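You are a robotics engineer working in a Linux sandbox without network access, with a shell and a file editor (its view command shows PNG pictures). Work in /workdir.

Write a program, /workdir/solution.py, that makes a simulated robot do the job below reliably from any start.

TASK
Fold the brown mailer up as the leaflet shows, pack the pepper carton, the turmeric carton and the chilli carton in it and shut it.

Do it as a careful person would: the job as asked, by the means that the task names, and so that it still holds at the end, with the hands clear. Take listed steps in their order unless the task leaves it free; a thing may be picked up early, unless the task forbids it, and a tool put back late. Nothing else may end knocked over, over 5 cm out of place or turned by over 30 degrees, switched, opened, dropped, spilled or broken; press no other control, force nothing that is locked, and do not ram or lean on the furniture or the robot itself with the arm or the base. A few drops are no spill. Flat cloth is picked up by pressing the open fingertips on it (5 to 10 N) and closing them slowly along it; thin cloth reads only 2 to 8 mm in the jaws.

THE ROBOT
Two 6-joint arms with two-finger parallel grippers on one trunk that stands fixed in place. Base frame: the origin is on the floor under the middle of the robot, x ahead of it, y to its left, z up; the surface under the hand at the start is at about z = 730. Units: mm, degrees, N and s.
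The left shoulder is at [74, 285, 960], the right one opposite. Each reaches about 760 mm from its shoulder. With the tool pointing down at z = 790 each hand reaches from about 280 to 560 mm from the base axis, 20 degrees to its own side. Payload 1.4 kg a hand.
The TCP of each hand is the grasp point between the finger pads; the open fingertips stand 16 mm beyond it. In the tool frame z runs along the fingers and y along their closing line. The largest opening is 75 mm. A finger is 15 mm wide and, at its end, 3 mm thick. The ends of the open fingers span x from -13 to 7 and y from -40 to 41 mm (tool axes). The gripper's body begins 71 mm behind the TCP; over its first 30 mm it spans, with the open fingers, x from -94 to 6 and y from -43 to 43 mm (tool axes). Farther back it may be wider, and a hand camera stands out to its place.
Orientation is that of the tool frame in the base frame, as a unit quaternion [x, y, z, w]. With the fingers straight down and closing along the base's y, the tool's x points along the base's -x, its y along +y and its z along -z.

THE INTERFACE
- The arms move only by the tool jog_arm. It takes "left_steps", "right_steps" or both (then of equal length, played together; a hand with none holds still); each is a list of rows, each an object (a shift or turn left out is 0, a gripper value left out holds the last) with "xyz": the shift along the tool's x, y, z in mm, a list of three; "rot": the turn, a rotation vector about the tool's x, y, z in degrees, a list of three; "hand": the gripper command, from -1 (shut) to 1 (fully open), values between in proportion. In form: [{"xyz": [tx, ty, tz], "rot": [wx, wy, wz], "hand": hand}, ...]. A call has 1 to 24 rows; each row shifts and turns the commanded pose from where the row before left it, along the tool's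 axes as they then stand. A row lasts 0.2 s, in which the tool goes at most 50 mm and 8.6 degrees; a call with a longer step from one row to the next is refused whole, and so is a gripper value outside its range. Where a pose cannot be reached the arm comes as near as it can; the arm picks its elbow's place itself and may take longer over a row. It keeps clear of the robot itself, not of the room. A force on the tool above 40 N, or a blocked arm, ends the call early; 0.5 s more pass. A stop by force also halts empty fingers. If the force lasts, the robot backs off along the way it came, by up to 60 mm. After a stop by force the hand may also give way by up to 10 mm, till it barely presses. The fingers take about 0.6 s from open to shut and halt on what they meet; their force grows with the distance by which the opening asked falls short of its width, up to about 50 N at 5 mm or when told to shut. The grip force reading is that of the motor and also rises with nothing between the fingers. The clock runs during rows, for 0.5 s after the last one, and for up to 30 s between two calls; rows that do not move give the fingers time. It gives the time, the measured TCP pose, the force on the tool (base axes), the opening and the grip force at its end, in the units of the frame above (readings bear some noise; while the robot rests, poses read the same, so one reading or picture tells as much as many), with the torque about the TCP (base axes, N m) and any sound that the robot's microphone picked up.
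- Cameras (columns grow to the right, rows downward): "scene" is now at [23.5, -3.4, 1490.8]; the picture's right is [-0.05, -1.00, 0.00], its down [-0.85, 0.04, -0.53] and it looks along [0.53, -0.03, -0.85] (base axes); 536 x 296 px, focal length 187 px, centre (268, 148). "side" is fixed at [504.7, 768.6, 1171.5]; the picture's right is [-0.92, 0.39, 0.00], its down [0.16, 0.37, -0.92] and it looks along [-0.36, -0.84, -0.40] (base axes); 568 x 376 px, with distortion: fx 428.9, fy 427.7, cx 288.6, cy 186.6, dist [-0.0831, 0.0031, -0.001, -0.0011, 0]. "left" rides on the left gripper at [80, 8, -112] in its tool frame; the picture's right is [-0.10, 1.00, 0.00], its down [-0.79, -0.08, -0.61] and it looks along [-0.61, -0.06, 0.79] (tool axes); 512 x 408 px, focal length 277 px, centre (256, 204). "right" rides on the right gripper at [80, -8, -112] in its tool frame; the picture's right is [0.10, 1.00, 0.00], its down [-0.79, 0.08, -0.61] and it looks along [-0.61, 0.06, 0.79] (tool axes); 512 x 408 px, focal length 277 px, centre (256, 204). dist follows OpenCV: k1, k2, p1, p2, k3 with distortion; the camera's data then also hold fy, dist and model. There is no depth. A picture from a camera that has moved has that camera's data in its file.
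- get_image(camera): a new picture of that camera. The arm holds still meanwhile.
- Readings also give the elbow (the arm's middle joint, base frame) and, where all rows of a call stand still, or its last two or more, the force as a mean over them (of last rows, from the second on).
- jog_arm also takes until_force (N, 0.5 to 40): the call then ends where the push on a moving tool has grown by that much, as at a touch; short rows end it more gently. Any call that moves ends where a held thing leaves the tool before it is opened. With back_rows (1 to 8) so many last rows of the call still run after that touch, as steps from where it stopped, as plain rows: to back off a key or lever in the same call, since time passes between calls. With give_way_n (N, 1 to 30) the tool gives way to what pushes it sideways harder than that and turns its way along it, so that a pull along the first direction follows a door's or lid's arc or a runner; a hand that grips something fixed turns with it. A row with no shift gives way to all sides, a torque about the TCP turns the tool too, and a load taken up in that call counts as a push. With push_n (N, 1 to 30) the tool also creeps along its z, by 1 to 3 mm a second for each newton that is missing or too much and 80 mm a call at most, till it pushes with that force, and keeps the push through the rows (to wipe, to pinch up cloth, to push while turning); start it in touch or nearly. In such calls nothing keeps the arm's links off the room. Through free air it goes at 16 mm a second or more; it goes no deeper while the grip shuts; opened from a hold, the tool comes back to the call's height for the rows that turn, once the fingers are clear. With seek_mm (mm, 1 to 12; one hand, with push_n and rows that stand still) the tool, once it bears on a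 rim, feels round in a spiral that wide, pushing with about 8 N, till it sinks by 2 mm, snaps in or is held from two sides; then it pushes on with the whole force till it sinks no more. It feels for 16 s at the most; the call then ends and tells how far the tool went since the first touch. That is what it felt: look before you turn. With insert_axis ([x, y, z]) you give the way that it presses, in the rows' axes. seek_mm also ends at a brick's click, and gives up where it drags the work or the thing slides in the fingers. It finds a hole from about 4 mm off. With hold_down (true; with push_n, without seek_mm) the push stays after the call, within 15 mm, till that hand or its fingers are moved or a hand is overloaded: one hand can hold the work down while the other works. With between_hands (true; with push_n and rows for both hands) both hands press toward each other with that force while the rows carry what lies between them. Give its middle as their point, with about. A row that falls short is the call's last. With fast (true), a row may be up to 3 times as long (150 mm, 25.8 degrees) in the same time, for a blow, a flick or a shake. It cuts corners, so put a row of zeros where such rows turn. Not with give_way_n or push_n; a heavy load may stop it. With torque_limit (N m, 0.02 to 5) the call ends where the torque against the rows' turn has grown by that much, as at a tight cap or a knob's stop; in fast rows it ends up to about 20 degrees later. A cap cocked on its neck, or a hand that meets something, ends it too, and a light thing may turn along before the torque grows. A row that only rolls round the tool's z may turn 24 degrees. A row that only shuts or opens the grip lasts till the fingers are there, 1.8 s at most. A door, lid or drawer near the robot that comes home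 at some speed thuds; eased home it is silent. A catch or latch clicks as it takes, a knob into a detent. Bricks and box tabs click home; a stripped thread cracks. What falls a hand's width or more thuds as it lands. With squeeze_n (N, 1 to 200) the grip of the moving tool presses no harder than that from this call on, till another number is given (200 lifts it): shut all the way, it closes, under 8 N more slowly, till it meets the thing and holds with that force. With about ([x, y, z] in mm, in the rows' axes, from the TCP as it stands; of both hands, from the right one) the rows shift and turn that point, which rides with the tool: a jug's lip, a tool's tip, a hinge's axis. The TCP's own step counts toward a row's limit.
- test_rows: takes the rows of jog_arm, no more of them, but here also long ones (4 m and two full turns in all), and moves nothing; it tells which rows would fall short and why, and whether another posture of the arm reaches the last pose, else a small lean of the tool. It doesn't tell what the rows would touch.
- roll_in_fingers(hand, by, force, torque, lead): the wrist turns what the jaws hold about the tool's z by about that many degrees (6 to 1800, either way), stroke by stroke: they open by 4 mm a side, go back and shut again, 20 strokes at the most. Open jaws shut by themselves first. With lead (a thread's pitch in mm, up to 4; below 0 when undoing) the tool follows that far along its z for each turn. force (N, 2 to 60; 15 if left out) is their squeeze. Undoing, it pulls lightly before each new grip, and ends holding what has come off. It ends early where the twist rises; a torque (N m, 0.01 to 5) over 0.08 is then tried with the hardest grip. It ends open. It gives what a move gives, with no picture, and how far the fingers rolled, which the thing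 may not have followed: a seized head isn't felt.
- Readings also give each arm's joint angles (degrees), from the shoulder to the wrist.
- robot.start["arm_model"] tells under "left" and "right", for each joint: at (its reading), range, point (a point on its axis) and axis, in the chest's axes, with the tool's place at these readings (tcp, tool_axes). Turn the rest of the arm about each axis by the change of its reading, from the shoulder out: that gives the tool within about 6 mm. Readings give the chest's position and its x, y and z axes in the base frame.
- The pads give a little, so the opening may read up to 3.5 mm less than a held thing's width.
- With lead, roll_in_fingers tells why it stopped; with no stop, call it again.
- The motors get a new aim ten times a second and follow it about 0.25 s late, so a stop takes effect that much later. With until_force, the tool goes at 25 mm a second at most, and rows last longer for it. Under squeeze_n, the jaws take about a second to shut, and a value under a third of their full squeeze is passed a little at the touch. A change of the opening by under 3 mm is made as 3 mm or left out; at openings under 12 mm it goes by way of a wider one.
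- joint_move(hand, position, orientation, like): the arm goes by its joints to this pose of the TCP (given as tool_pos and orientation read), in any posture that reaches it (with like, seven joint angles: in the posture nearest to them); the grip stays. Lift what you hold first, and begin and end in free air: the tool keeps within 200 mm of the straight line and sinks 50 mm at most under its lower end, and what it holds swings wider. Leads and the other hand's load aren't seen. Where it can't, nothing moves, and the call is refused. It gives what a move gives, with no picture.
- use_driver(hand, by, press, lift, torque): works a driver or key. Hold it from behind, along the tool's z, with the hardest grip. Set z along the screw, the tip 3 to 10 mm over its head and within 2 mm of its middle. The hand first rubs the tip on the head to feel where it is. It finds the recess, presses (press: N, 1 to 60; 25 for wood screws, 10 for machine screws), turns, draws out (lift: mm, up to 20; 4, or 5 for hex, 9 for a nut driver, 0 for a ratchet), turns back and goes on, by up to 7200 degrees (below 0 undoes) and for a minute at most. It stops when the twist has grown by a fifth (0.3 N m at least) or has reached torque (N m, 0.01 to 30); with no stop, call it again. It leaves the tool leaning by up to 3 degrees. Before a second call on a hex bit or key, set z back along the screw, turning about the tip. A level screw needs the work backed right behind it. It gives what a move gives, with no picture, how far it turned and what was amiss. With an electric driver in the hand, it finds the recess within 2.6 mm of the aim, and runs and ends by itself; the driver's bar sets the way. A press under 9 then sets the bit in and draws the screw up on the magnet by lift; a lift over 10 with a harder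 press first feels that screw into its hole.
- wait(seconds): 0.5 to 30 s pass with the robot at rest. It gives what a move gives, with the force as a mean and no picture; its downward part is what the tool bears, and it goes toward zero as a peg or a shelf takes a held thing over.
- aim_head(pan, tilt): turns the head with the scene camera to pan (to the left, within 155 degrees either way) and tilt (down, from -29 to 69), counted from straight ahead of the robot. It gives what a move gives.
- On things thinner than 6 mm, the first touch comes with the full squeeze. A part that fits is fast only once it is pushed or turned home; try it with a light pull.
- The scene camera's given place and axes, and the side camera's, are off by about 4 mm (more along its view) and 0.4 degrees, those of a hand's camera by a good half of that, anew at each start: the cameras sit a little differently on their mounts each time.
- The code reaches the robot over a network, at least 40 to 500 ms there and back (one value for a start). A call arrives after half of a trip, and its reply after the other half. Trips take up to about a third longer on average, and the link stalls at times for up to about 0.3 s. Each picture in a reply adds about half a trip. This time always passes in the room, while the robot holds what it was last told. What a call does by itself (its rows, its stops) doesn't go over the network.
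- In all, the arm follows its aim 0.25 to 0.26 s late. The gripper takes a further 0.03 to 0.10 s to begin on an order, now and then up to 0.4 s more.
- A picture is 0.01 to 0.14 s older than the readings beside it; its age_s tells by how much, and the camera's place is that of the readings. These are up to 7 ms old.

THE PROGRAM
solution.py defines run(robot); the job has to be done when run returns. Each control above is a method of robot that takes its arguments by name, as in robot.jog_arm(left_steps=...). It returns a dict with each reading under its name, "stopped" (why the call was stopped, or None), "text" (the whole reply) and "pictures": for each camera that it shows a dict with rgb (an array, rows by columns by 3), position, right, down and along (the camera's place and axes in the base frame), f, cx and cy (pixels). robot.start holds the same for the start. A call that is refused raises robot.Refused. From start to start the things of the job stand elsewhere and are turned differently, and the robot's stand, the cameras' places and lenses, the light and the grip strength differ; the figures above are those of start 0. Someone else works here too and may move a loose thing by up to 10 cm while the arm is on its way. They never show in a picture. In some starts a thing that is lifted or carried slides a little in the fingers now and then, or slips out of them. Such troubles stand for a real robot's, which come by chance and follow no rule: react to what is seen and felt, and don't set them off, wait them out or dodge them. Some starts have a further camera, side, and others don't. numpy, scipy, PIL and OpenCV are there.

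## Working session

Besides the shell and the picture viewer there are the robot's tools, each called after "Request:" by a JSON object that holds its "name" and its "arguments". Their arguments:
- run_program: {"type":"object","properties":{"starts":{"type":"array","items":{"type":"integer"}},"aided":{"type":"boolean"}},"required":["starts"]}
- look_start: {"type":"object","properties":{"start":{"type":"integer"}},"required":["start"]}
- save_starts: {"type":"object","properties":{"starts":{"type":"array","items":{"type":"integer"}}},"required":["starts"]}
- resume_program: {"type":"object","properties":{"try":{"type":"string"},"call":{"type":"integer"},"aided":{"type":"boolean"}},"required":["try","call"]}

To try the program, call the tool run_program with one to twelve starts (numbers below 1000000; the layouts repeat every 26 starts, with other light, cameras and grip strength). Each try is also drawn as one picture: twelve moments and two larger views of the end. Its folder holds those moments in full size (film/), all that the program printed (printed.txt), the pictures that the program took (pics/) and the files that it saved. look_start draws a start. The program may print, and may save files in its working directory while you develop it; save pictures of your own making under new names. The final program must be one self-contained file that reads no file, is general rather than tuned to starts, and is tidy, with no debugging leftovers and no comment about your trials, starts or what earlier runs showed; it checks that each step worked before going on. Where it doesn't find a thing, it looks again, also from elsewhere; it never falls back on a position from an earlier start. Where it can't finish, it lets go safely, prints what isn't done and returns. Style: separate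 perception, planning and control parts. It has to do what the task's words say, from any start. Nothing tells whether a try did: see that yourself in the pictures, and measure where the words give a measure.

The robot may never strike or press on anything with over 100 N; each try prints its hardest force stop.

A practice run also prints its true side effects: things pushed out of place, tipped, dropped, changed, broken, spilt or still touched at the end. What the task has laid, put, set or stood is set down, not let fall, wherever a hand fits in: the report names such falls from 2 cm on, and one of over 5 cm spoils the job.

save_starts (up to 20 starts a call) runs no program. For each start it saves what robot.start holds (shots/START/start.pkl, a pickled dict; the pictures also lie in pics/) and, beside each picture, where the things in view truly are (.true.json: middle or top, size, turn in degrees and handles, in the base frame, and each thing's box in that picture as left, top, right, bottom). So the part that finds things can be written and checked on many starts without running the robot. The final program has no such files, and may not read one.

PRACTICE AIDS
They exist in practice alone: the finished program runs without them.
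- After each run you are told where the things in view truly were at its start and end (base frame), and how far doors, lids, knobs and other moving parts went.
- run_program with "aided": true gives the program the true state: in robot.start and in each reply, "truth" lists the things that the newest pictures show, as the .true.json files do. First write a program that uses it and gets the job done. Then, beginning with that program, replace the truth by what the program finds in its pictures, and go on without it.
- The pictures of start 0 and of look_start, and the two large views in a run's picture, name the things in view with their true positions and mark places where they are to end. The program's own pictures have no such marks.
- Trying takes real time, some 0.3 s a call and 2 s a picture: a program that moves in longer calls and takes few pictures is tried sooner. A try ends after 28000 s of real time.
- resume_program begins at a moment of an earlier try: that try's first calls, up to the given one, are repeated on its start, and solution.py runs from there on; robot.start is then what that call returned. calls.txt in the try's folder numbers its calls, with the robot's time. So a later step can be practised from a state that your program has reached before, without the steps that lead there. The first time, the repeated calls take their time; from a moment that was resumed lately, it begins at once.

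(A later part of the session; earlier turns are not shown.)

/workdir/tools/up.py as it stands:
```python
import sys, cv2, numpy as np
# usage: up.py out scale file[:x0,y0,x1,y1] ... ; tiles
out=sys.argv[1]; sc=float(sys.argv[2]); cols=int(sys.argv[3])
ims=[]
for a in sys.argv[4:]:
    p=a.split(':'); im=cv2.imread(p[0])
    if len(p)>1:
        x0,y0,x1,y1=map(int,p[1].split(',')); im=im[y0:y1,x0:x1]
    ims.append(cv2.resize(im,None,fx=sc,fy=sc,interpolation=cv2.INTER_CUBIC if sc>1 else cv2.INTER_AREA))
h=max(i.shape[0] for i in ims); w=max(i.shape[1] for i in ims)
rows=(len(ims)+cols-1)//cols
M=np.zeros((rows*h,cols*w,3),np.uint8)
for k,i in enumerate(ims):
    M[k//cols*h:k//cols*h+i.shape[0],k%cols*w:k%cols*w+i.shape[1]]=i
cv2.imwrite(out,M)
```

Request:
{"name": "run_program", "arguments": {"starts": [1,3,7,12], "aided": true}}

```text
start 1: the program ran to its end; ended at 165 s after 80 calls; force stops 0; side effects: none; picture: runs/033_start1/film.png
truly, at the start (base frame, mm): brown mailer middle [401.0, 5.0, 741.0], turned -45.0 degrees; pepper carton middle [256.0, 248.0, 748.0], turned -132.0 degrees; brown mailer inside top [404.0, 8.0, 742.0], turned -45.0 degrees; turmeric carton middle [552.0, -187.0, 748.0], turned -11.0 degrees; chilli carton middle [677.0, -146.0, 748.0], turned -64.0 degrees; brown mailer front wall middle [350.0, -46.0, 741.0], turned to 0.0 degrees (shut 90.0, open 0.0); brown mailer right front ear middle [424.0, -117.0, 741.0], turned to -0.0 degrees (shut 90.0, open 0.0); brown mailer left inner wall middle [282.0, 124.0, 741.0], turned to -0.0 degrees (shut 90.0, open 0.0); brown mailer left wall top middle [302.0, 104.0, 741.0], turned to -0.0 degrees (shut 90.0, open 0.0); brown mailer left outer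 wall middle [322.0, 84.0, 741.0], turned to 0.0 degrees (shut 90.0, open 0.0); brown mailer left back ear middle [378.0, 128.0, 741.0], turned to 0.0 degrees (shut 90.0, open 0.0); brown mailer left front ear middle [278.0, 28.0, 741.0], turned to -0.0 degrees (shut 90.0, open 0.0); brown mailer left lid wing middle [434.0, 175.0, 741.0], turned to 0.0 degrees (shut 90.0, open 0.0); brown mailer right outer wall middle [480.0, -74.0, 741.0], turned to 0.0 degrees (shut 90.0, open 0.0); brown mailer right wall top middle [500.0, -94.0, 741.0], turned to -0.0 degrees (shut 90.0, open 0.0); brown mailer back wall middle [452.0, 56.0, 741.0], turned to -0.0 degrees (shut 90.0, open 0.0)
truly, at the end (base frame, mm): brown mailer middle [369.0, 9.0, 741.0], turned -89.0 degrees; pepper carton middle [256.0, 248.0, 748.0], turned -132.0 degrees; brown mailer inside top [373.0, 9.0, 742.0], turned -89.0 degrees; turmeric carton middle [572.0, -245.0, 748.0], turned -15.0 degrees; chilli carton middle [677.0, -146.0, 748.0], turned -64.0 degrees; brown mailer tuck flap middle [389.0, 10.0, 904.0], turned to 0.0 degrees (shut 90.0, open 0.0); brown mailer left lid wing middle [398.0, 106.0, 838.0], turned to -1.0 degrees (shut 90.0, open 0.0); brown mailer right lid wing middle [396.0, -86.0, 837.0], turned to 16.9 degrees (shut 90.0, open 0.0); brown mailer lid middle [400.0, 10.0, 837.0], turned to 0.0 degrees (shut 90.0, open 0.0); brown mailer left front ear middle [307.0, 111.0, 761.0], turned to -4.6 degrees (shut 90.0, open 0.0); brown mailer right front ear middle [310.0, -95.0, 760.0], turned to -6.0 degrees (shut 90.0, open 0.0); brown mailer front wall middle [309.0, 8.0, 763.0], turned to 58.1 degrees (shut 90.0, open 0.0); brown mailer left back ear middle [421.0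, 109.0, 767.0], turned to -39.3 degrees (shut 90.0, open 0.0); brown mailer left outer wall middle [367.0, 121.0, 741.0], turned to -0.1 degrees (shut 90.0, open 0.0); brown mailer right outer wall middle [371.0, -103.0, 741.0], turned to 0.0 degrees (shut 90.0, open 0.0); brown mailer right back ear middle [425.0, -88.0, 767.0], turned to -39.3 degrees (shut 90.0, open 0.0)
truly, parts that move: brown mailer front wall turns from 90 (shut) to 0 (open) degrees: 0 at the start, 0 to 146.4 on the way, 58.1 at the end; brown mailer right front ear turns from 90 (shut) to 0 (open) degrees: -0 at the start, -15.4 to 0.1 on the way, -6 at the end; brown mailer left inner wall turns from 90 (shut) to 0 (open) degrees: -0 at the start, -0 to 0.9 on the way, 0.8 at the end; brown mailer left wall top turns from 90 (shut) to 0 (open) degrees: -0 at the start, -0 to 1.4 on the way, 1 at the end; brown mailer left outer wall turns from 90 (shut) to 0 (open) degrees: 0 at the start, -0.1 to 7 on the way, -0.1 at the end; brown mailer left back ear turns from 90 (shut) to 0 (open) degrees: 0 at the start, -72.5 to 1.3 on the way, -39.3 at the end; brown mailer left front ear turns from 90 (shut) to 0 (open) degrees: -0 at the start, -4.8 to 0.1 on the way, -4.6 at the end; brown mailer left lid wing turns from 90 (shut) to 0 (open) degrees: 0 at the start, -1 to 0.1 on the way, -1 at the end
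#0 0s looking for the blank
#11 16s folding the front wall up
#63 110s folding the back wall up
#80 164s folding the ears in
stopped 163.7

start 3: the program ran to its end; ended at 149 s after 84 calls; force stops 1, the hardest at 40 N; side effects: none; picture: runs/033_start3/film.png
truly, at the start (base frame, mm): brown mailer middle [472.0, -66.0, 741.0], turned -45.0 degrees; pepper carton middle [310.0, 218.0, 748.0], turned -2.0 degrees; brown mailer inside top [474.0, -63.0, 742.0], turned -45.0 degrees; turmeric carton middle [591.0, -317.0, 748.0], turned 116.0 degrees; chilli carton middle [670.0, -124.0, 748.0], turned 160.0 degrees; brown mailer left inner wall middle [353.0, 53.0, 741.0], turned to -0.0 degrees (shut 90.0, open 0.0); brown mailer left wall top middle [372.0, 33.0, 741.0], turned to -0.0 degrees (shut 90.0, open 0.0); brown mailer left outer wall middle [392.0, 13.0, 741.0], turned to 0.0 degrees (shut 90.0, open 0.0); brown mailer left back ear middle [448.0, 57.0, 741.0], turned to 0.0 degrees (shut 90.0, open 0.0); brown mailer left front ear middle [349.0, -43.0, 741.0], turned to -0.0 degrees (shut 90.0, open 0.0); brown mailer left lid wing middle [505.0, 104.0, 741.0], turned to 0.0 degrees (shut 90.0, open 0.0); brown mailer front wall middle [421.0, -116.0, 741.0], turned to 0.0 degrees (shut 90.0, open 0.0); brown mailer right front ear middle [495.0, -188.0, 741.0], turned to -0.0 degrees (shut 90.0, open 0.0); brown mailer back wall middle [523.0, -15.0, 741.0], turned to -0.0 degrees (shut 90.0, open 0.0); sample parcel work board middle [520.0, -18.0, 735.0], turned -45.0 degrees; brown mailer lid middle [573.0, 35.0, 741.0], turned to -0.0 degrees (shut 90.0, open 0.0)
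truly, at the end (base frame, mm): brown mailer middle [358.0, 0.0, 741.0], turned -96.0 degrees; pepper carton middle [357.0, 328.0, 748.0], turned 8.0 degrees; brown mailer inside top [362.0, -1.0, 742.0], turned -96.0 degrees; turmeric carton middle [591.0, -317.0, 748.0], turned 116.0 degrees; chilli carton middle [670.0, -124.0, 748.0], turned 160.0 degrees; brown mailer right lid wing middle [410.0, -102.0, 838.0], turned to 16.2 degrees (shut 90.0, open 0.0); brown mailer tuck flap middle [440.0, -9.0, 902.0], turned to 0.0 degrees (shut 90.0, open 0.0); brown mailer left lid wing middle [436.0, 88.0, 836.0], turned to -0.9 degrees (shut 90.0, open 0.0); brown mailer lid middle [425.0, -7.0, 836.0], turned to 0.3 degrees (shut 90.0, open 0.0); brown mailer left front ear middle [313.0, 108.0, 763.0], turned to -4.1 degrees (shut 90.0, open 0.0); brown mailer right front ear middle [291.0, -97.0, 763.0], turned to -3.0 degrees (shut 90.0, open 0.0); brown mailer right back ear middle [401.0, -108.0, 764.0], turned to -6.7 degrees (shut 90.0, open 0.0); brown mailer right outer wall middle [346.0, -112.0, 741.0], turned to 0.5 degrees (shut 90.0, open 0.0); brown mailer front wall middle [303.0, 6.0, 765.0], turned to 67.9 degrees (shut 90.0, open 0.0); brown mailer right wall top middle [343.0, -140.0, 742.0], turned to 0.2 degrees (shut 90.0, open 0.0); brown mailer left back ear middle [423.0, 96.0, 764.0], turned to -7.0 degrees (shut 90.0, open 0.0)
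truly, parts that move: brown mailer left inner wall turns from 90 (shut) to 0 (open) degrees: -0 at the start, -0 to 0.8 on the way, 0.8 at the end; brown mailer left wall top turns from 90 (shut) to 0 (open) degrees: -0 at the start, -0 to 1.5 on the way, 1 at the end; brown mailer left outer wall turns from 90 (shut) to 0 (open) degrees: 0 at the start, -0.1 to 7 on the way, -0 at the end; brown mailer left back ear turns from 90 (shut) to 0 (open) degrees: 0 at the start, -21.2 to 4.4 on the way, -7 at the end; brown mailer left front ear turns from 90 (shut) to 0 (open) degrees: -0 at the start, -4.2 to -0 on the way, -4.1 at the end; brown mailer left lid wing turns from 90 (shut) to 0 (open) degrees: 0 at the start, -1 to 0.1 on the way, -0.9 at the end; brown mailer front wall turns from 90 (shut) to 0 (open) degrees: 0 at the start, 0 to 145.7 on the way, 67.9 at the end; brown mailer right front ear turns from 90 (shut) to 0 (open) degrees: -0 at the start, -14.3 to 0.1 on the way, -3 at the end
#0 0s looking for the blank
#11 15s folding the front wall up
#67 106s folding the back wall up
#84 149s folding the ears in
stopped 148.7

start 7: the program ran to its end; ended at 185 s after 92 calls; force stops 0; side effects: none; picture: runs/033_start7/film.png
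truly, at the start (base frame, mm): brown mailer middle [401.0, -66.0, 741.0], turned -45.0 degrees; pepper carton middle [216.0, 96.0, 748.0], turned 106.0 degrees; brown mailer inside top [404.0, -63.0, 742.0], turned -45.0 degrees; turmeric carton middle [538.0, -317.0, 748.0], turned 134.0 degrees; chilli carton middle [593.0, -133.0, 748.0], turned 124.0 degrees; brown mailer left wall top middle [302.0, 34.0, 741.0], turned to -0.0 degrees (shut 90.0, open 0.0); brown mailer left inner wall middle [282.0, 53.0, 741.0], turned to -0.0 degrees (shut 90.0, open 0.0); brown mailer left outer wall middle [322.0, 13.0, 741.0], turned to 0.0 degrees (shut 90.0, open 0.0); brown mailer left front ear middle [278.0, -42.0, 741.0], turned to -0.0 degrees (shut 90.0, open 0.0); brown mailer left back ear middle [378.0, 57.0, 741.0], turned to 0.0 degrees (shut 90.0, open 0.0); brown mailer right front ear middle [424.0, -188.0, 741.0], turned to -0.0 degrees (shut 90.0, open 0.0); brown mailer front wall middle [350.0, -116.0, 741.0], turned to 0.0 degrees (shut 90.0, open 0.0); brown mailer left lid wing middle [434.0, 104.0, 741.0], turned to 0.0 degrees (shut 90.0, open 0.0); brown mailer back wall middle [452.0, -15.0, 741.0], turned to -0.0 degrees (shut 90.0, open 0.0); sample parcel work board middle [449.0, -18.0, 735.0], turned -45.0 degrees; brown mailer right outer wall middle [480.0, -145.0, 741.0], turned to 0.0 degrees (shut 90.0, open 0.0)
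truly, at the end (base frame, mm): brown mailer middle [343.0, -38.0, 741.0], turned -88.0 degrees; pepper carton middle [316.0, 304.0, 748.0], turned 150.0 degrees; brown mailer inside top [347.0, -38.0, 742.0], turned -88.0 degrees; turmeric carton middle [538.0, -317.0, 748.0], turned 134.0 degrees; chilli carton middle [632.0, -188.0, 748.0], turned 117.0 degrees; brown mailer left lid wing middle [371.0, 59.0, 838.0], turned to -1.0 degrees (shut 90.0, open 0.0); brown mailer tuck flap middle [363.0, -38.0, 904.0], turned to 0.1 degrees (shut 90.0, open 0.0); brown mailer right lid wing middle [371.0, -133.0, 837.0], turned to 17.2 degrees (shut 90.0, open 0.0); brown mailer lid middle [373.0, -37.0, 837.0], turned to 0.0 degrees (shut 90.0, open 0.0); brown mailer left front ear middle [279.0, 63.0, 761.0], turned to -4.6 degrees (shut 90.0, open 0.0); brown mailer right front ear middle [285.0, -143.0, 760.0], turned to -7.4 degrees (shut 90.0, open 0.0); brown mailer front wall middle [283.0, -40.0, 763.0], turned to 57.9 degrees (shut 90.0, open 0.0); brown mailer left back ear middle [394.0, 62.0, 767.0], turned to -39.5 degrees (shut 90.0, open 0.0); brown mailer left outer wall middle [339.0, 74.0, 741.0], turned to -0.0 degrees (shut 90.0, open 0.0); brown mailer right back ear middle [400.0, -135.0, 767.0], turned to -39.5 degrees (shut 90.0, open 0.0); brown mailer right outer wall middle [346.0, -150.0, 741.0], turned to 0.1 degrees (shut 90.0, open 0.0)
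truly, parts that move: brown mailer left wall top turns from 90 (shut) to 0 (open) degrees: -0 at the start, -0 to 1.4 on the way, 1.1 at the end; brown mailer left inner wall turns from 90 (shut) to 0 (open) degrees: -0 at the start, -0 to 0.9 on the way, 0.9 at the end; brown mailer left outer wall turns from 90 (shut) to 0 (open) degrees: 0 at the start, -0.1 to 7.1 on the way, -0 at the end; brown mailer left front ear turns from 90 (shut) to 0 (open) degrees: -0 at the start, -6.6 to -0 on the way, -4.6 at the end; brown mailer left back ear turns from 90 (shut) to 0 (open) degrees: 0 at the start, -72.7 to 4.3 on the way, -39.5 at the end; brown mailer right front ear turns from 90 (shut) to 0 (open) degrees: -0 at the start, -17.5 to -0 on the way, -7.4 at the end; brown mailer front wall turns from 90 (shut) to 0 (open) degrees: 0 at the start, 0 to 147.1 on the way, 57.9 at the end; brown mailer left lid wing turns from 90 (shut) to 0 (open) degrees: 0 at the start, -1 to 0 on the way, -1 at the end
#0 0s looking for the blank
#11 17s folding the front wall up
#75 130s folding the back wall up
#92 184s folding the ears in
stopped 183.8

start 12: the program ran to its end; ended at 297 s after 103 calls; force stops 0; side effects: none; picture: runs/033_start12/film.png
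truly, at the start (base frame, mm): brown mailer middle [401.0, 5.0, 741.0], turned -45.0 degrees; pepper carton middle [269.0, 255.0, 748.0], turned -87.0 degrees; brown mailer inside top [404.0, 8.0, 742.0], turned -45.0 degrees; turmeric carton middle [562.0, -238.0, 748.0], turned 147.0 degrees; chilli carton middle [467.0, -187.0, 748.0], turned 124.0 degrees; brown mailer left wall top middle [302.0, 104.0, 741.0], turned to -0.0 degrees (shut 90.0, open 0.0); brown mailer left outer wall middle [322.0, 84.0, 741.0], turned to 0.0 degrees (shut 90.0, open 0.0); brown mailer left inner wall middle [282.0, 124.0, 741.0], turned to -0.0 degrees (shut 90.0, open 0.0); brown mailer left back ear middle [378.0, 127.0, 741.0], turned to 0.0 degrees (shut 90.0, open 0.0); brown mailer left front ear middle [278.0, 28.0, 741.0], turned to -0.0 degrees (shut 90.0, open 0.0); brown mailer right front ear middle [424.0, -118.0, 741.0], turned to -0.0 degrees (shut 90.0, open 0.0); brown mailer left lid wing middle [434.0, 175.0, 741.0], turned to 0.0 degrees (shut 90.0, open 0.0); brown mailer back wall middle [452.0, 56.0, 741.0], turned to -0.0 degrees (shut 90.0, open 0.0); sample parcel work board middle [449.0, 53.0, 735.0], turned -45.0 degrees; brown mailer front wall middle [350.0, -46.0, 741.0], turned to 0.0 degrees (shut 90.0, open 0.0); brown mailer lid middle [502.0, 106.0, 741.0], turned to -0.0 degrees (shut 90.0, open 0.0)
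truly, at the end (base frame, mm): brown mailer middle [325.0, 37.0, 741.0], turned -122.0 degrees; pepper carton middle [269.0, 255.0, 748.0], turned -87.0 degrees; brown mailer inside top [328.0, 35.0, 742.0], turned -122.0 degrees; turmeric carton middle [577.0, -263.0, 748.0], turned 143.0 degrees; chilli carton middle [637.0, -194.0, 748.0], turned 123.0 degrees; brown mailer left front ear middle [326.0, 157.0, 760.0], turned to -3.0 degrees (shut 90.0, open 0.0); brown mailer left inner wall middle [413.0, 180.0, 742.0], turned to 0.8 degrees (shut 90.0, open 0.0); kitchen scale middle [141.0, 707.0, 769.0], turned -45.0 degrees; brown mailer left lid wing middle [401.0, 104.0, 837.0], turned to -2.8 degrees (shut 90.0, open 0.0); brown mailer left wall top middle [398.0, 157.0, 741.0], turned to 1.0 degrees (shut 90.0, open 0.0); brown mailer left outer wall middle [384.0, 133.0, 741.0], turned to 0.2 degrees (shut 90.0, open 0.0); brown mailer right lid wing middle [294.0, -56.0, 836.0], turned to 17.5 degrees (shut 90.0, open 0.0); brown mailer tuck flap middle [337.0, 30.0, 902.0], turned to 0.0 degrees (shut 90.0, open 0.0); brown mailer right inner wall middle [236.0, -105.0, 741.0], turned to -0.0 degrees (shut 90.0, open 0.0); jar lid middle [361.0, 827.0, 869.0], turned -45.0 degrees; sample parcel leaflet middle [652.0, 319.0, 863.0], turned -38.0 degrees
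truly, parts that move: brown mailer left wall top turns from 90 (shut) to 0 (open) degrees: -0 at the start, -0 to 1.4 on the way, 1 at the end; brown mailer left outer wall turns from 90 (shut) to 0 (open) degrees: 0 at the start, -0.1 to 7.1 on the way, 0.2 at the end; brown mailer left inner wall turns from 90 (shut) to 0 (open) degrees: -0 at the start, -0 to 0.9 on the way, 0.8 at the end; brown mailer left back ear turns from 90 (shut) to 0 (open) degrees: 0 at the start, -71.5 to 4.3 on the way, -38.7 at the end; brown mailer left front ear turns from 90 (shut) to 0 (open) degrees: -0 at the start, -5.1 to 0.1 on the way, -3 at the end; brown mailer right front ear turns from 90 (shut) to 0 (open) degrees: -0 at the start, -15.2 to 0.1 on the way, -5.9 at the end; brown mailer left lid wing turns from 90 (shut) to 0 (open) degrees: 0 at the start, -2.9 to 0.1 on the way, -2.8 at the end; brown mailer back wall turns from 90 (shut) to 0 (open) degrees: -0 at the start, -0 to 164.2 on the way, 98.5 at the end
#0 0s looking for the blank
#11 18s folding the front wall up
#70 136s folding the back wall up
While folding the back wall up: the right hand does not reach [ 463. -123.  786.].
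CRASH survey:1593 < recover:1601 < ensure:1619 < ensure:2030 < work:1632 < run:2049 Trouble('the mailer is not found')
```

```bash
cd /workdir && grep -v "reach M[-0-9,]*$" runs/033_start1/trace.txt | cut -c1-200
```

```text
#0 0s == looking for the blank
#3 4s look0 s 0.71 0.1s dM[ 0.7 -3.9  0.1]
#4 4s look1 r 0.72 0.2s dM[ 0.8 -4.  -0. ]
#5 4s look2 l 0.83 0.2s dM[ 0.8 -3.6  0. ]
#8 12s look3 r 0.81 0.2s dM[ 0.8 -3.4  0.1]
#8 12s look4 l 0.85 0.2s dM[ 0.7 -3.3  0.1]
#11 16s look5 r 0.78 0.1s dM[ 0.7 -3.3  0.1]
#11 16s look6 l 0.78 0.1s dM[ 0.7 -3.3  0.1]
#11 16s cartons pepper ~2 at[256. 248.] d[-1.9 -6.1  0. ] turmeric ~1 at[ 552. -187.] d[-1.  -2.7 -1. ] chilli ~2 at[ 677. -146.] d[ 1.2 -2.1  4. ]
#11 16s == folding the front wall up
#11 16s == clearing the board
#13 24s cartons turmeric ~1 at[ 552. -187.] d[-1.6 -4.2  0.5]
#15 28s clear_way/pull_carton M401,5,-45 |r [243 -31  13] F[4 5 8] w0
#16 30s clear_way/pull_carton M401,5,-45 |r [317 -71  14] F[-5 -5  3] w0
#17 32s clear_way/pull_carton M401,5,-45 |r [318 -70  66] F[-5 -7  0] w60
#18 32s cartons turmeric ~1 at[ 572. -244.] d[-1.6 -7.6  0. ]
#18 32s == laying the blank straight
#20 41s action2/drag M384,1,-77 |r [ 45 -75  -2] F[4 4 7] w0 |l [40 90 -0] F[ 6 -2  7] w0
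#21 42s action2/drag M384,1,-77 |r [ 42 -83  23] F[-0 -1 -1] w0 |l [33 93 23] F[-4  1 -0] w0
#24 44s look7 rl 0.83 0.4s dM[ 2.7 -2.8 -0.1]
#24 44s == laying the blank straight
#26 52s action2/drag M381,4,-84 |r [104  -5  -2] F[0 6 7] w0 |l [106  57   0] F[ 3 -5  6] w0
#27 53s action2/drag M381,5,-85 |r [105 -12  24] F[-2  5 -2] w0 |l [104  60  24] F[-1  1 -2] w0
#30 55s look8 rl 0.83 0.3s dM[ 2.7 -2.5 -0.3]
#30 55s == laying the blank straight
#32 62s action2/drag M381,5,-86 |r [108  19  -2] F[-1  5  6] w0 |l [110  34   1] F[ 2 -5  7] w0
#33 63s action2/drag M381,5,-86 |r [111  14  23] F[ 0 -0 -2] w0 |l [108  38  24] F[-1  3 -1] w0
#36 65s look9 rl 0.84 0.3s dM[ 2.4 -3.1 -0.1]
#39 69s look10 r 0.79 0.1s dM[ 2.4 -2.9 -0.1]
#39 69s look11 l 0.85 0.1s dM[ 2.4 -2.6 -0.1]
#42 74s look12 r 0.73 0.1s dM[ 2.4 -2.7 -0.1]
#42 74s look13 l 0.79 0.1s dM[ 2.5 -2.6 -0.2]
#45 78s look14 r 0.79 0.1s dM[ 2.4 -2.7 -0.2]
#45 78s look15 l 0.82 0.1s dM[ 2.4 -2.6 -0.2]
#48 81s look16 r 0.80 0.1s dM[ 2.3 -2.7 -0.3]
#48 81s look17 l 0.81 0.1s dM[ 2.2 -2.7 -0.2]
#51 85s look18 r 0.85 0.1s dM[ 2.2 -2.8 -0.2]
#51 85s look19 l 0.84 0.1s dM[ 2.2 -2.8 -0.2]
#54 91s look20 r 0.77 0.1s dM[ 2.2 -2.8 -0.2]
#54 91s look21 l 0.79 0.1s dM[ 2.1 -2.8 -0.2]
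#56 96s fold_front/press M381,5,-86 |l [-5 26 -3] F[ 1  6 14] w0
#57 100s action2/fold_front M381,4,-86 front=43 |r [ 72 -83  26] F[-1 -5 -2] w0
#58 103s action2/fold_front M381,4,-86 front=146 fearR=-15 |r [ 73 -18  17] F[ 0 -6  9] w0
#59 105s action2/fold_front M381,4,-86 front=75 fearR=-5 |r [ 71 -68  37] F[-2  2 -1] w0
#60 106s fold_front/withdraw M380,5,-86 fearL=-5 |l [12 33 31] F[ 0 -2 -1] w0
#63 110s look22 rl 0.76 0.8s dM[ 2.3 -1.8 -0. ] front=75:+0 fearR=-5:+7 fearL=-5:+6
#63 110s == folding the back wall up
#65 118s action2/fold_back M383,5,-86 front=90 |l [ 40 -45  38] F[ 1 -1  1] w1
#66 120s action2/fold_back M382,6,-86 tilt9 outerL=7 |r [101 149   4] F[ 0  3 -1] w0 |l [ 49 -44  46] F[-1  1  2] w1
#67 122s action2/fold_back M382,8,-85 tilt4 front=75 outerL=1 wingR=2 |l [ 39 -46  79] F[ 0 -0 -2] w30
#68 128s press/reach M381,9,-85 tilt4
#69 130s fold_back/press M381,9,-84 back=5 wingR=11 |l [ 71 -12  -4] F[ 8 -0 16] w0
#71 137s action2/fold_back M376,5,-88 back=54 lid=2 wingR=23 |r [ 52 108  49] F[ 0 -4  3] w0
#72 140s action2/fold_back M373,7,-88 back=53 |l [135 -14  -3] F[ 6 -2 16] w0
#73 143s action2/fold_back M370,6,-89 back=122 |r [54  1 56] F[ 0  5 -2] w0
#74 145s action2/fold_back M370,6,-89 bearL=-20 back=153 lid=10 bearR=-19 wingR=10 |r [ 54 -17  21] F[ 5  2 23] w0
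#76 158s action2/fold_back M370,5,-89 bearL=-39 back=164 lid=-3 bearR=-39 wingR=17 |r [133  78  47] F[-1 -2  1] w0
#77 160s fold_back/withdraw M369,9,-89 |l [163 -17  37] F[-0  2 -2] w0
#78 164s go_to_view/reach M369,9,-89 front=58 lid=0
#80 164s look23 rl 0.79 4.5s dM[ 1.8 -2.   0.2] front=58:+0 fearR=-6:+8 bearL=-39:+41 fearL=-5:+5 back?=164:-66 lid=0:+2 bearR=-39:+39 wingR=17:-0
#80 164s == folding the ears in
```

```bash
cd /workdir && cat > tools/tr.sh <<'P'
#!/bin/bash
# tr.sh run from-pattern [lines]
grep -v "reach M[-0-9,]*\( tilt[0-9]*\)\?$" /workdir/runs/$1/trace.txt | sed -n "/$2/,\$p" | sed 's/action2\///' | cut -c1-${W:-190} | head -${3:-40}
P
chmod +x tools/tr.sh; tools/tr.sh 033_start12 "back wall" 24; tools/tr.sh 033_start3 "back wall" 18; for n in 3 7 12; do grep -h "drag\|cartons" runs/033_start$n/trace.txt | awk 'NR%1==0' | grep -v "2[0-9]\] F" | cut -c1-150; done
```

```text
#70 136s == folding the back wall up
#72 145s fold_back M380,4,-87 front=90 |l [ 40 -45  38] F[ 1 -0  3] w1
#73 147s fold_back M380,5,-87 tilt9 outerL=7 bearL=4 |r [101 149   6] F[-0 -4  0] w0 |l [ 48 -43  47] F[-2  2  5] w1
#74 150s fold_back M379,5,-86 tilt4 outerL=2 front=76 wingR=3 |l [ 39 -45  79] F[-0  0 -2] w30
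#75 156s press/reach M379,6,-86 tilt4 bearL=1
#76 157s fold_back/press M380,5,-85 back=6 wingR=12 |l [ 70 -10  -1] F[ 8 -1 17] w0
#78 165s fold_back M377,1,-87 bearL=-1 back=58 lid=2 wingR=23 |r [ 53 110  49] F[-0  4 -3] w0
#79 168s fold_back M374,3,-87 back=56 |l [133 -11  -0] F[ 7 -1 18] w0
#80 171s fold_back M371,1,-89 outerL=-0 wingL=-3 back=128 |r [54 -3 56] F[ 0  0 -2] w0
#81 173s fold_back M371,1,-89 bearL=-20 back=152 lid=21 bearR=-19 wingR=16 |r [ 54 -18  22] F[ 3  1 21] w0
#82 182s TROUBLE the right hand does not reach [ 463. -123.  786.]
#83 184s let_go/withdraw M370,0,-89 bearL=-39 fearL=-3 back=123 lid=6 bearR=-39 |r [61  2 61] F[-2  2 -1] w45
#84 186s let_go/withdraw M358,5,-88 back=113 |l [161 -15  40] F[-1  1 -2] w45
#85 190s go_to_view/reach M324,-14,-109 back=106
#87 190s look14 rl 0.28 REJECTED 2.2s
#90 196s look15 rlrl 0.30 REJECTED 4.0s
#91 205s go_to_view/reach M324,37,-122 back=99 front=52
#93 205s look16 rlrlrl 0.28 REJECTED 7.2s
#96 216s look17 rlrlrlrl 0.28 REJECTED 9.7s
#99 232s look18 s 0.45 REJECTED 1.0s
#99 232s look19 s 0.31 REJECTED 0.8s
#99 232s look20 s 0.38 REJECTED 0.9s
#99 232s look21 s 0.38 REJECTED 1.2s
#99 232s look22 s 0.33 REJECTED 0.9s
#67 106s == folding the back wall up
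#69 113s fold_back M388,-2,-88 front=90 |l [ 39 -45  36] F[ 2 -1  1] w1
#70 115s fold_back M388,0,-87 tilt9 outerL=7 bearL=4 |r [101 148   4] F[-0 -3  1] w0 |l [ 47 -44  45] F[-2  1  3] w1
#71 117s fold_back M389,1,-87 tilt4 outerL=2 front=74 wingR=2 |l [ 38 -47  76] F[-0 -0 -2] w30
#72 123s press/reach M388,3,-86 tilt4 bearL=1
#73 125s fold_back/press M389,3,-86 back=5 wingR=11 |l [ 69 -12  -4] F[ 7 -0 16] w0
#75 132s fold_back M383,-1,-89 bearL=-1 back=54 lid=2 wingR=22 |r [ 51 109  50] F[-0 -6  1] w0
#76 134s fold_back M380,0,-89 outerL=-0 |l [132 -13  -3] F[ 7 -1 17] w0
#77 136s fold_back M376,-2,-91 back=122 |r [53  0 56] F[-0  5 -2] w0
#78 139s fold_back M375,-2,-91 bearL=-19 back=152 bearR=-18 wingR=16 |r [ 52 -14  21] F[ 2  2 22] w0
#80 143s fold_back M358,0,-96 bearL=-7 front=68 back=77 bearR=-7 |r [132  75  54] F[ 1  5 -2] w0
#81 145s fold_back/withdraw M358,0,-96 |l [155 -12  50] F[-1  1 -2] w0
#84 149s look24 rl 0.83 4.4s dM[ 0.1 -3.6 -0.2] bearL=-7:+2 front=68:+1 fearR=-3:+6 back?=77:-0 lid=0:+1 bearR=-7:+1 wingR=16:-0
#84 149s == folding the ears in
#11 15s cartons pepper ~2 at[310. 218.] d[-5.7 -0.4  0.5] turmeric ~7 at[ 591. -317.] d[-3.8  1.8  1. ] chilli ~1 at[ 670. -124.] d[-4.8  3.1 -3.2]
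#13 21s cartons pepper ~1 at[310. 218.] d[-7.8 -1.1  0.5]
#18 29s cartons pepper ~1 at[357. 328.] d[-9.2  2.5  0.2]
#19 33s drag/reach M472,-66,-45
#21 41s action2/drag M404,-23,-75 |r [-50 -78  -2] F[4 4 5] w0 |l [128  89  -2] F[-5 -2  9] w0
#29 52s drag/reach M403,-21,-75
#30 55s action2/drag M389,-5,-85 |r [ 84 -20  -2] F[2 5 9] w0 |l [123  56  -2] F[-0 -4  7] w0
#35 61s drag/reach M388,-4,-86
#36 64s action2/drag M386,-2,-87 |r [105  16  -2] F[1 6 7] w0 |l [112  35  -2] F[-1 -5  8] w0
#11 17s cartons pepper ~3 at[216.  96.] d[ 3.  -0.8 -1. ] turmeric ~1 at[ 538. -317.] d[-1.6 -5.8 -0.5] chilli ~1 at[ 593. -133.] d[-0.1 -5.9 -1. ]
#13 25s cartons pepper ~6 at[216.  96.] d[-0.6 -6.7 -1. ]
#15 27s cartons pepper ~2 at[216.  96.] d[  2.3 -10.7  -1. ]
#20 37s cartons pepper ~1 at[336. 278.] d[ 3.9 -4.6 -0.5]
#22 40s cartons pepper ~1 at[336. 278.] d[ 2.7 -3.6 -0.5]
#27 47s cartons pepper ~1 at[316. 304.] d[ 2.4 -4.2 -0.8]
#29 52s cartons chilli ~1 at[ 593. -133.] d[ 5.9 -6.7 -0.2]
#34 59s cartons chilli ~1 at[ 632. -188.] d[ 6.  -9.9 -0.8]
#35 63s drag/reach M401,-66,-45
#37 69s action2/drag M357,-50,-80 |r [ 64 -36  -1] F[ 3  5 10] w0 |l [ 41 152   1] F[ 7 -1  9] w0
#42 76s drag/reach M356,-49,-81
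#43 80s action2/drag M356,-44,-85 |r [103  11  -1] F[1 5 8] w0 |l [113  46  -0] F[ 1 -5  6] w0
#11 18s cartons pepper ~2 at[269. 255.] d[-0.5  3.6  0. ] turmeric ~1 at[ 562. -238.] d[-0.2  2.8  1.5] chilli ~4 at[ 467. -187.] d[-2.5  1.2  2.8]
#13 25s cartons turmeric ~1 at[ 562. -238.] d[5.5 7.3 0. ]
#18 33s cartons turmeric ~1 at[ 577. -262.] d[7.7 5.2 0.5]
#20 37s cartons chilli ~1 at[ 467. -187.] d[3.2 5.2 0.5]
#25 47s cartons chilli ~1 at[ 637. -194.] d[8.6 7.4 1.5]
#26 51s drag/reach M404,5,-44
#27 56s action2/drag M389,0,-69 |r [ 49 -68  -1] F[4 5 9] w0 |l [37 92 -0] F[ 7 -2  6] w0
#32 64s drag/reach M389,0,-70
#33 67s action2/drag M379,3,-83 |r [ 98 -28  -1] F[1 6 8] w0 |l [98 70  1] F[ 4 -5  6] w0
#38 75s drag/reach M378,4,-84
#39 78s action2/drag M378,4,-84 |r [111  50  -1] F[-2  6  9] w0 |l [110  68   2] F[ 3 -6  8] w0
#44 86s drag/reach M378,4,-85
#45 90s action2/drag M378,4,-85 |r [108  19  -1] F[-0  6  9] w0 |l [110  37   2] F[ 1 -7  9] w0
#50 97s drag/reach M378,4,-85
#51 100s action2/drag M378,4,-85 |r [109  21  -1] F[-2  5  9] w0 |l [111  36   2] F[ 1 -7  9] w0
#56 108s drag/reach M377,3,-86
#57 112s action2/drag M377,3,-86 |r [109  21  -1] F[-1  5  9] w0 |l [111  35   2] F[ 2 -7  9] w0
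```

```bash
cd /workdir && ls runs/033_start12/pics | tail -12; python3 tools/up.py v/a.png 1 3 $(ls runs/033_start12/pics/*.png | tail -12 | head -9)
```

```text
118_left.json
118_left.png
121_right.json
121_right.png
122_left.json
122_left.png
126_scene.json
126_scene.png
129_scene.json
129_scene.png
132_scene.json
132_scene.png
```

View /workdir/v/a.png

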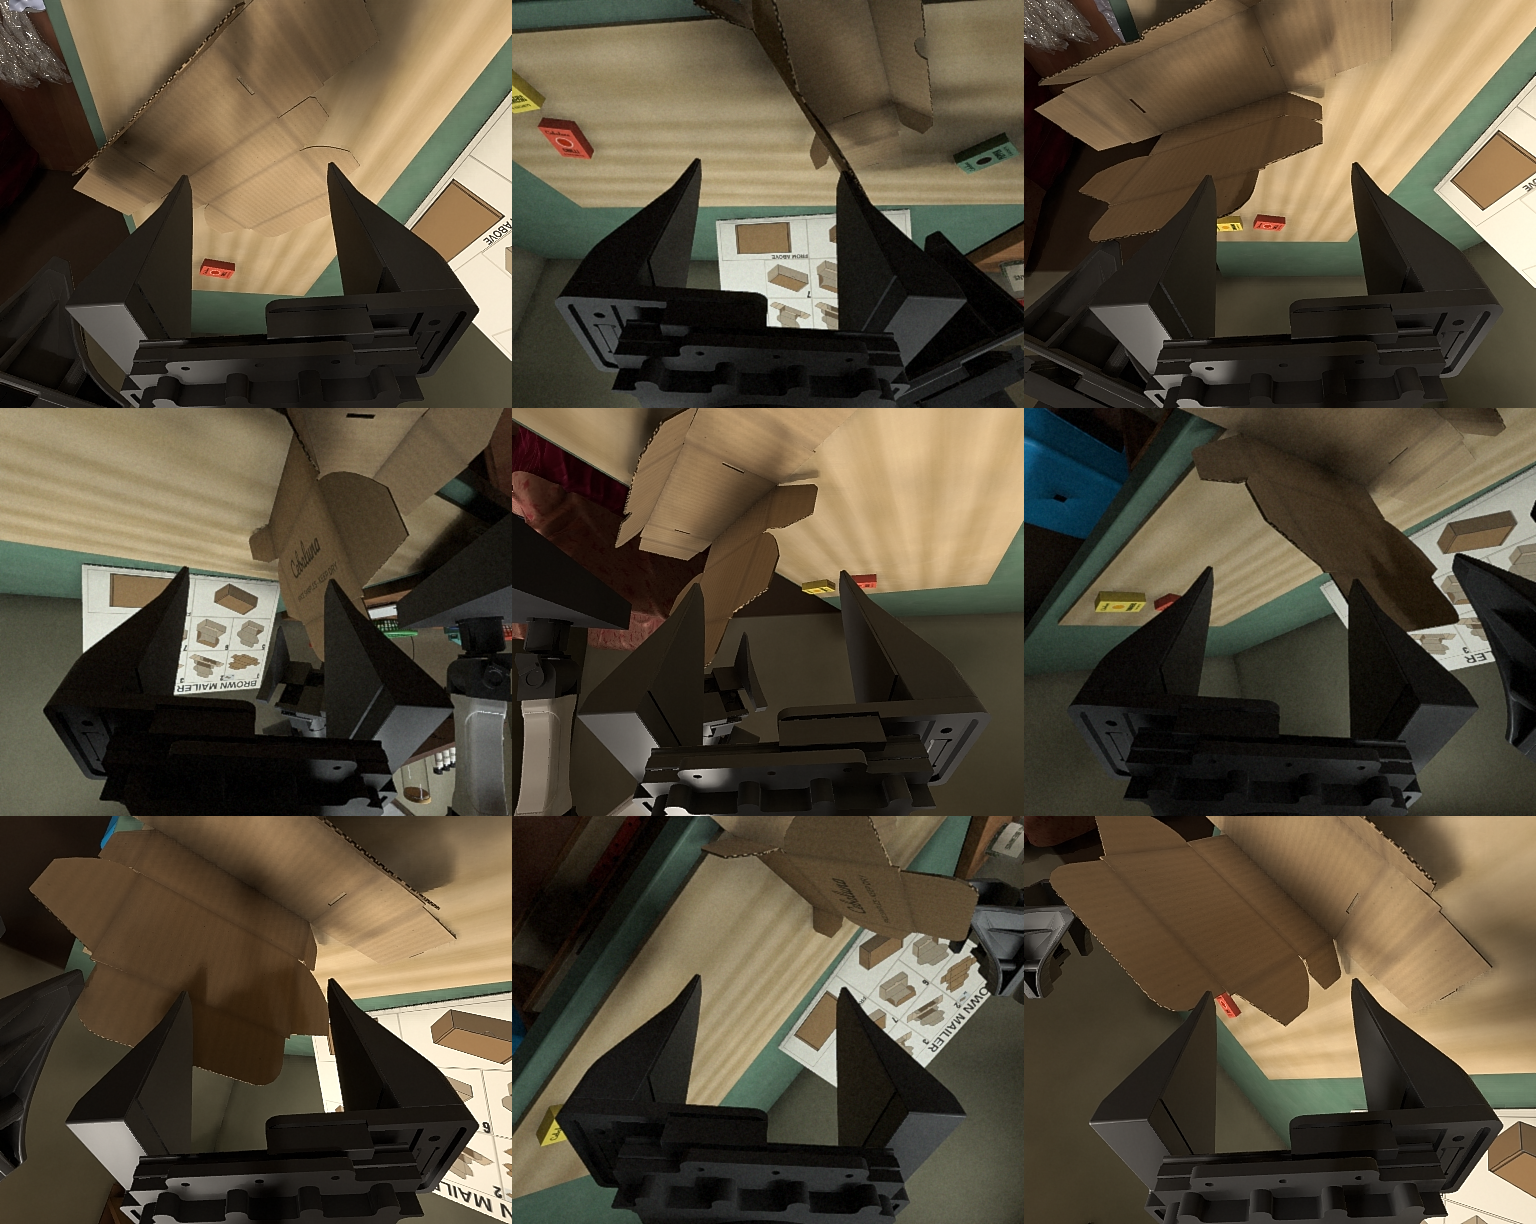

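```bash
cd /workdir && ls && wc -l src/*.py tools/* && cat tools/mk.sh
```

```text
old
pics
runs
shots
solution.py
src
start0
tools
v
   204 src/arms.py
    58 src/blank.py
   103 src/cartons.py
   374 src/job.py
   151 src/kin.py
     9 src/main.py
   109 src/pic.py
    89 src/route.py
    71 src/solid.py
   149 src/stage.py
   154 src/strokes.py
   327 src/track.py
    82 src/world.py
   181 src/x_dev.py
    43 tools/cal0.py
    14 tools/cal1.py
    24 tools/dev.py
    61 tools/flat0.py
    24 tools/fric.py
    83 tools/geo.py
     3 tools/last.sh
    13 tools/lay.py
    32 tools/lib.py
    16 tools/mk.sh
   103 tools/mock.py
    81 tools/opt.py
    17 tools/stiff.py
    23 tools/t_flat.py
    23 tools/t_fold.py
     3 tools/tr.sh
    15 tools/up.py
  2639 total
#!/bin/bash
# mk.sh: final program.  mk.sh dev [STOP] [run:call ...]: with the practice wrapper
cd /workdir
parts="src/kin.py src/blank.py src/solid.py src/arms.py src/world.py src/pic.py src/track.py src/cartons.py src/route.py src/stage.py src/strokes.py src/job.py"
if [ "$1" = dev ]; then
python3 - "${@:2}" > /tmp/x_head.py <<'Q'
import sys,glob,pickle,zlib
stop=sys.argv[1] if len(sys.argv)>1 and sys.argv[1]!='-' else ''
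S=[]
for a in sys.argv[2:]:
    r,c=a.split(':'); S.append(pickle.load(open(glob.glob(f'/workdir/runs/{r}/cp_{int(c):03d}.pkl')[0],'rb')))
print(f'\nEXPERIMENT=None\nSTOP={stop!r}\nRESUME={zlib.compress(pickle.dumps(S)).hex() if S else ""!r}')
Q
cat $parts /tmp/x_head.py src/x_dev.py $EXP > solution.py
else cat $parts src/main.py > solution.py; fi
python3 -c "import ast;ast.parse(open('/workdir/solution.py').read())"; date
```

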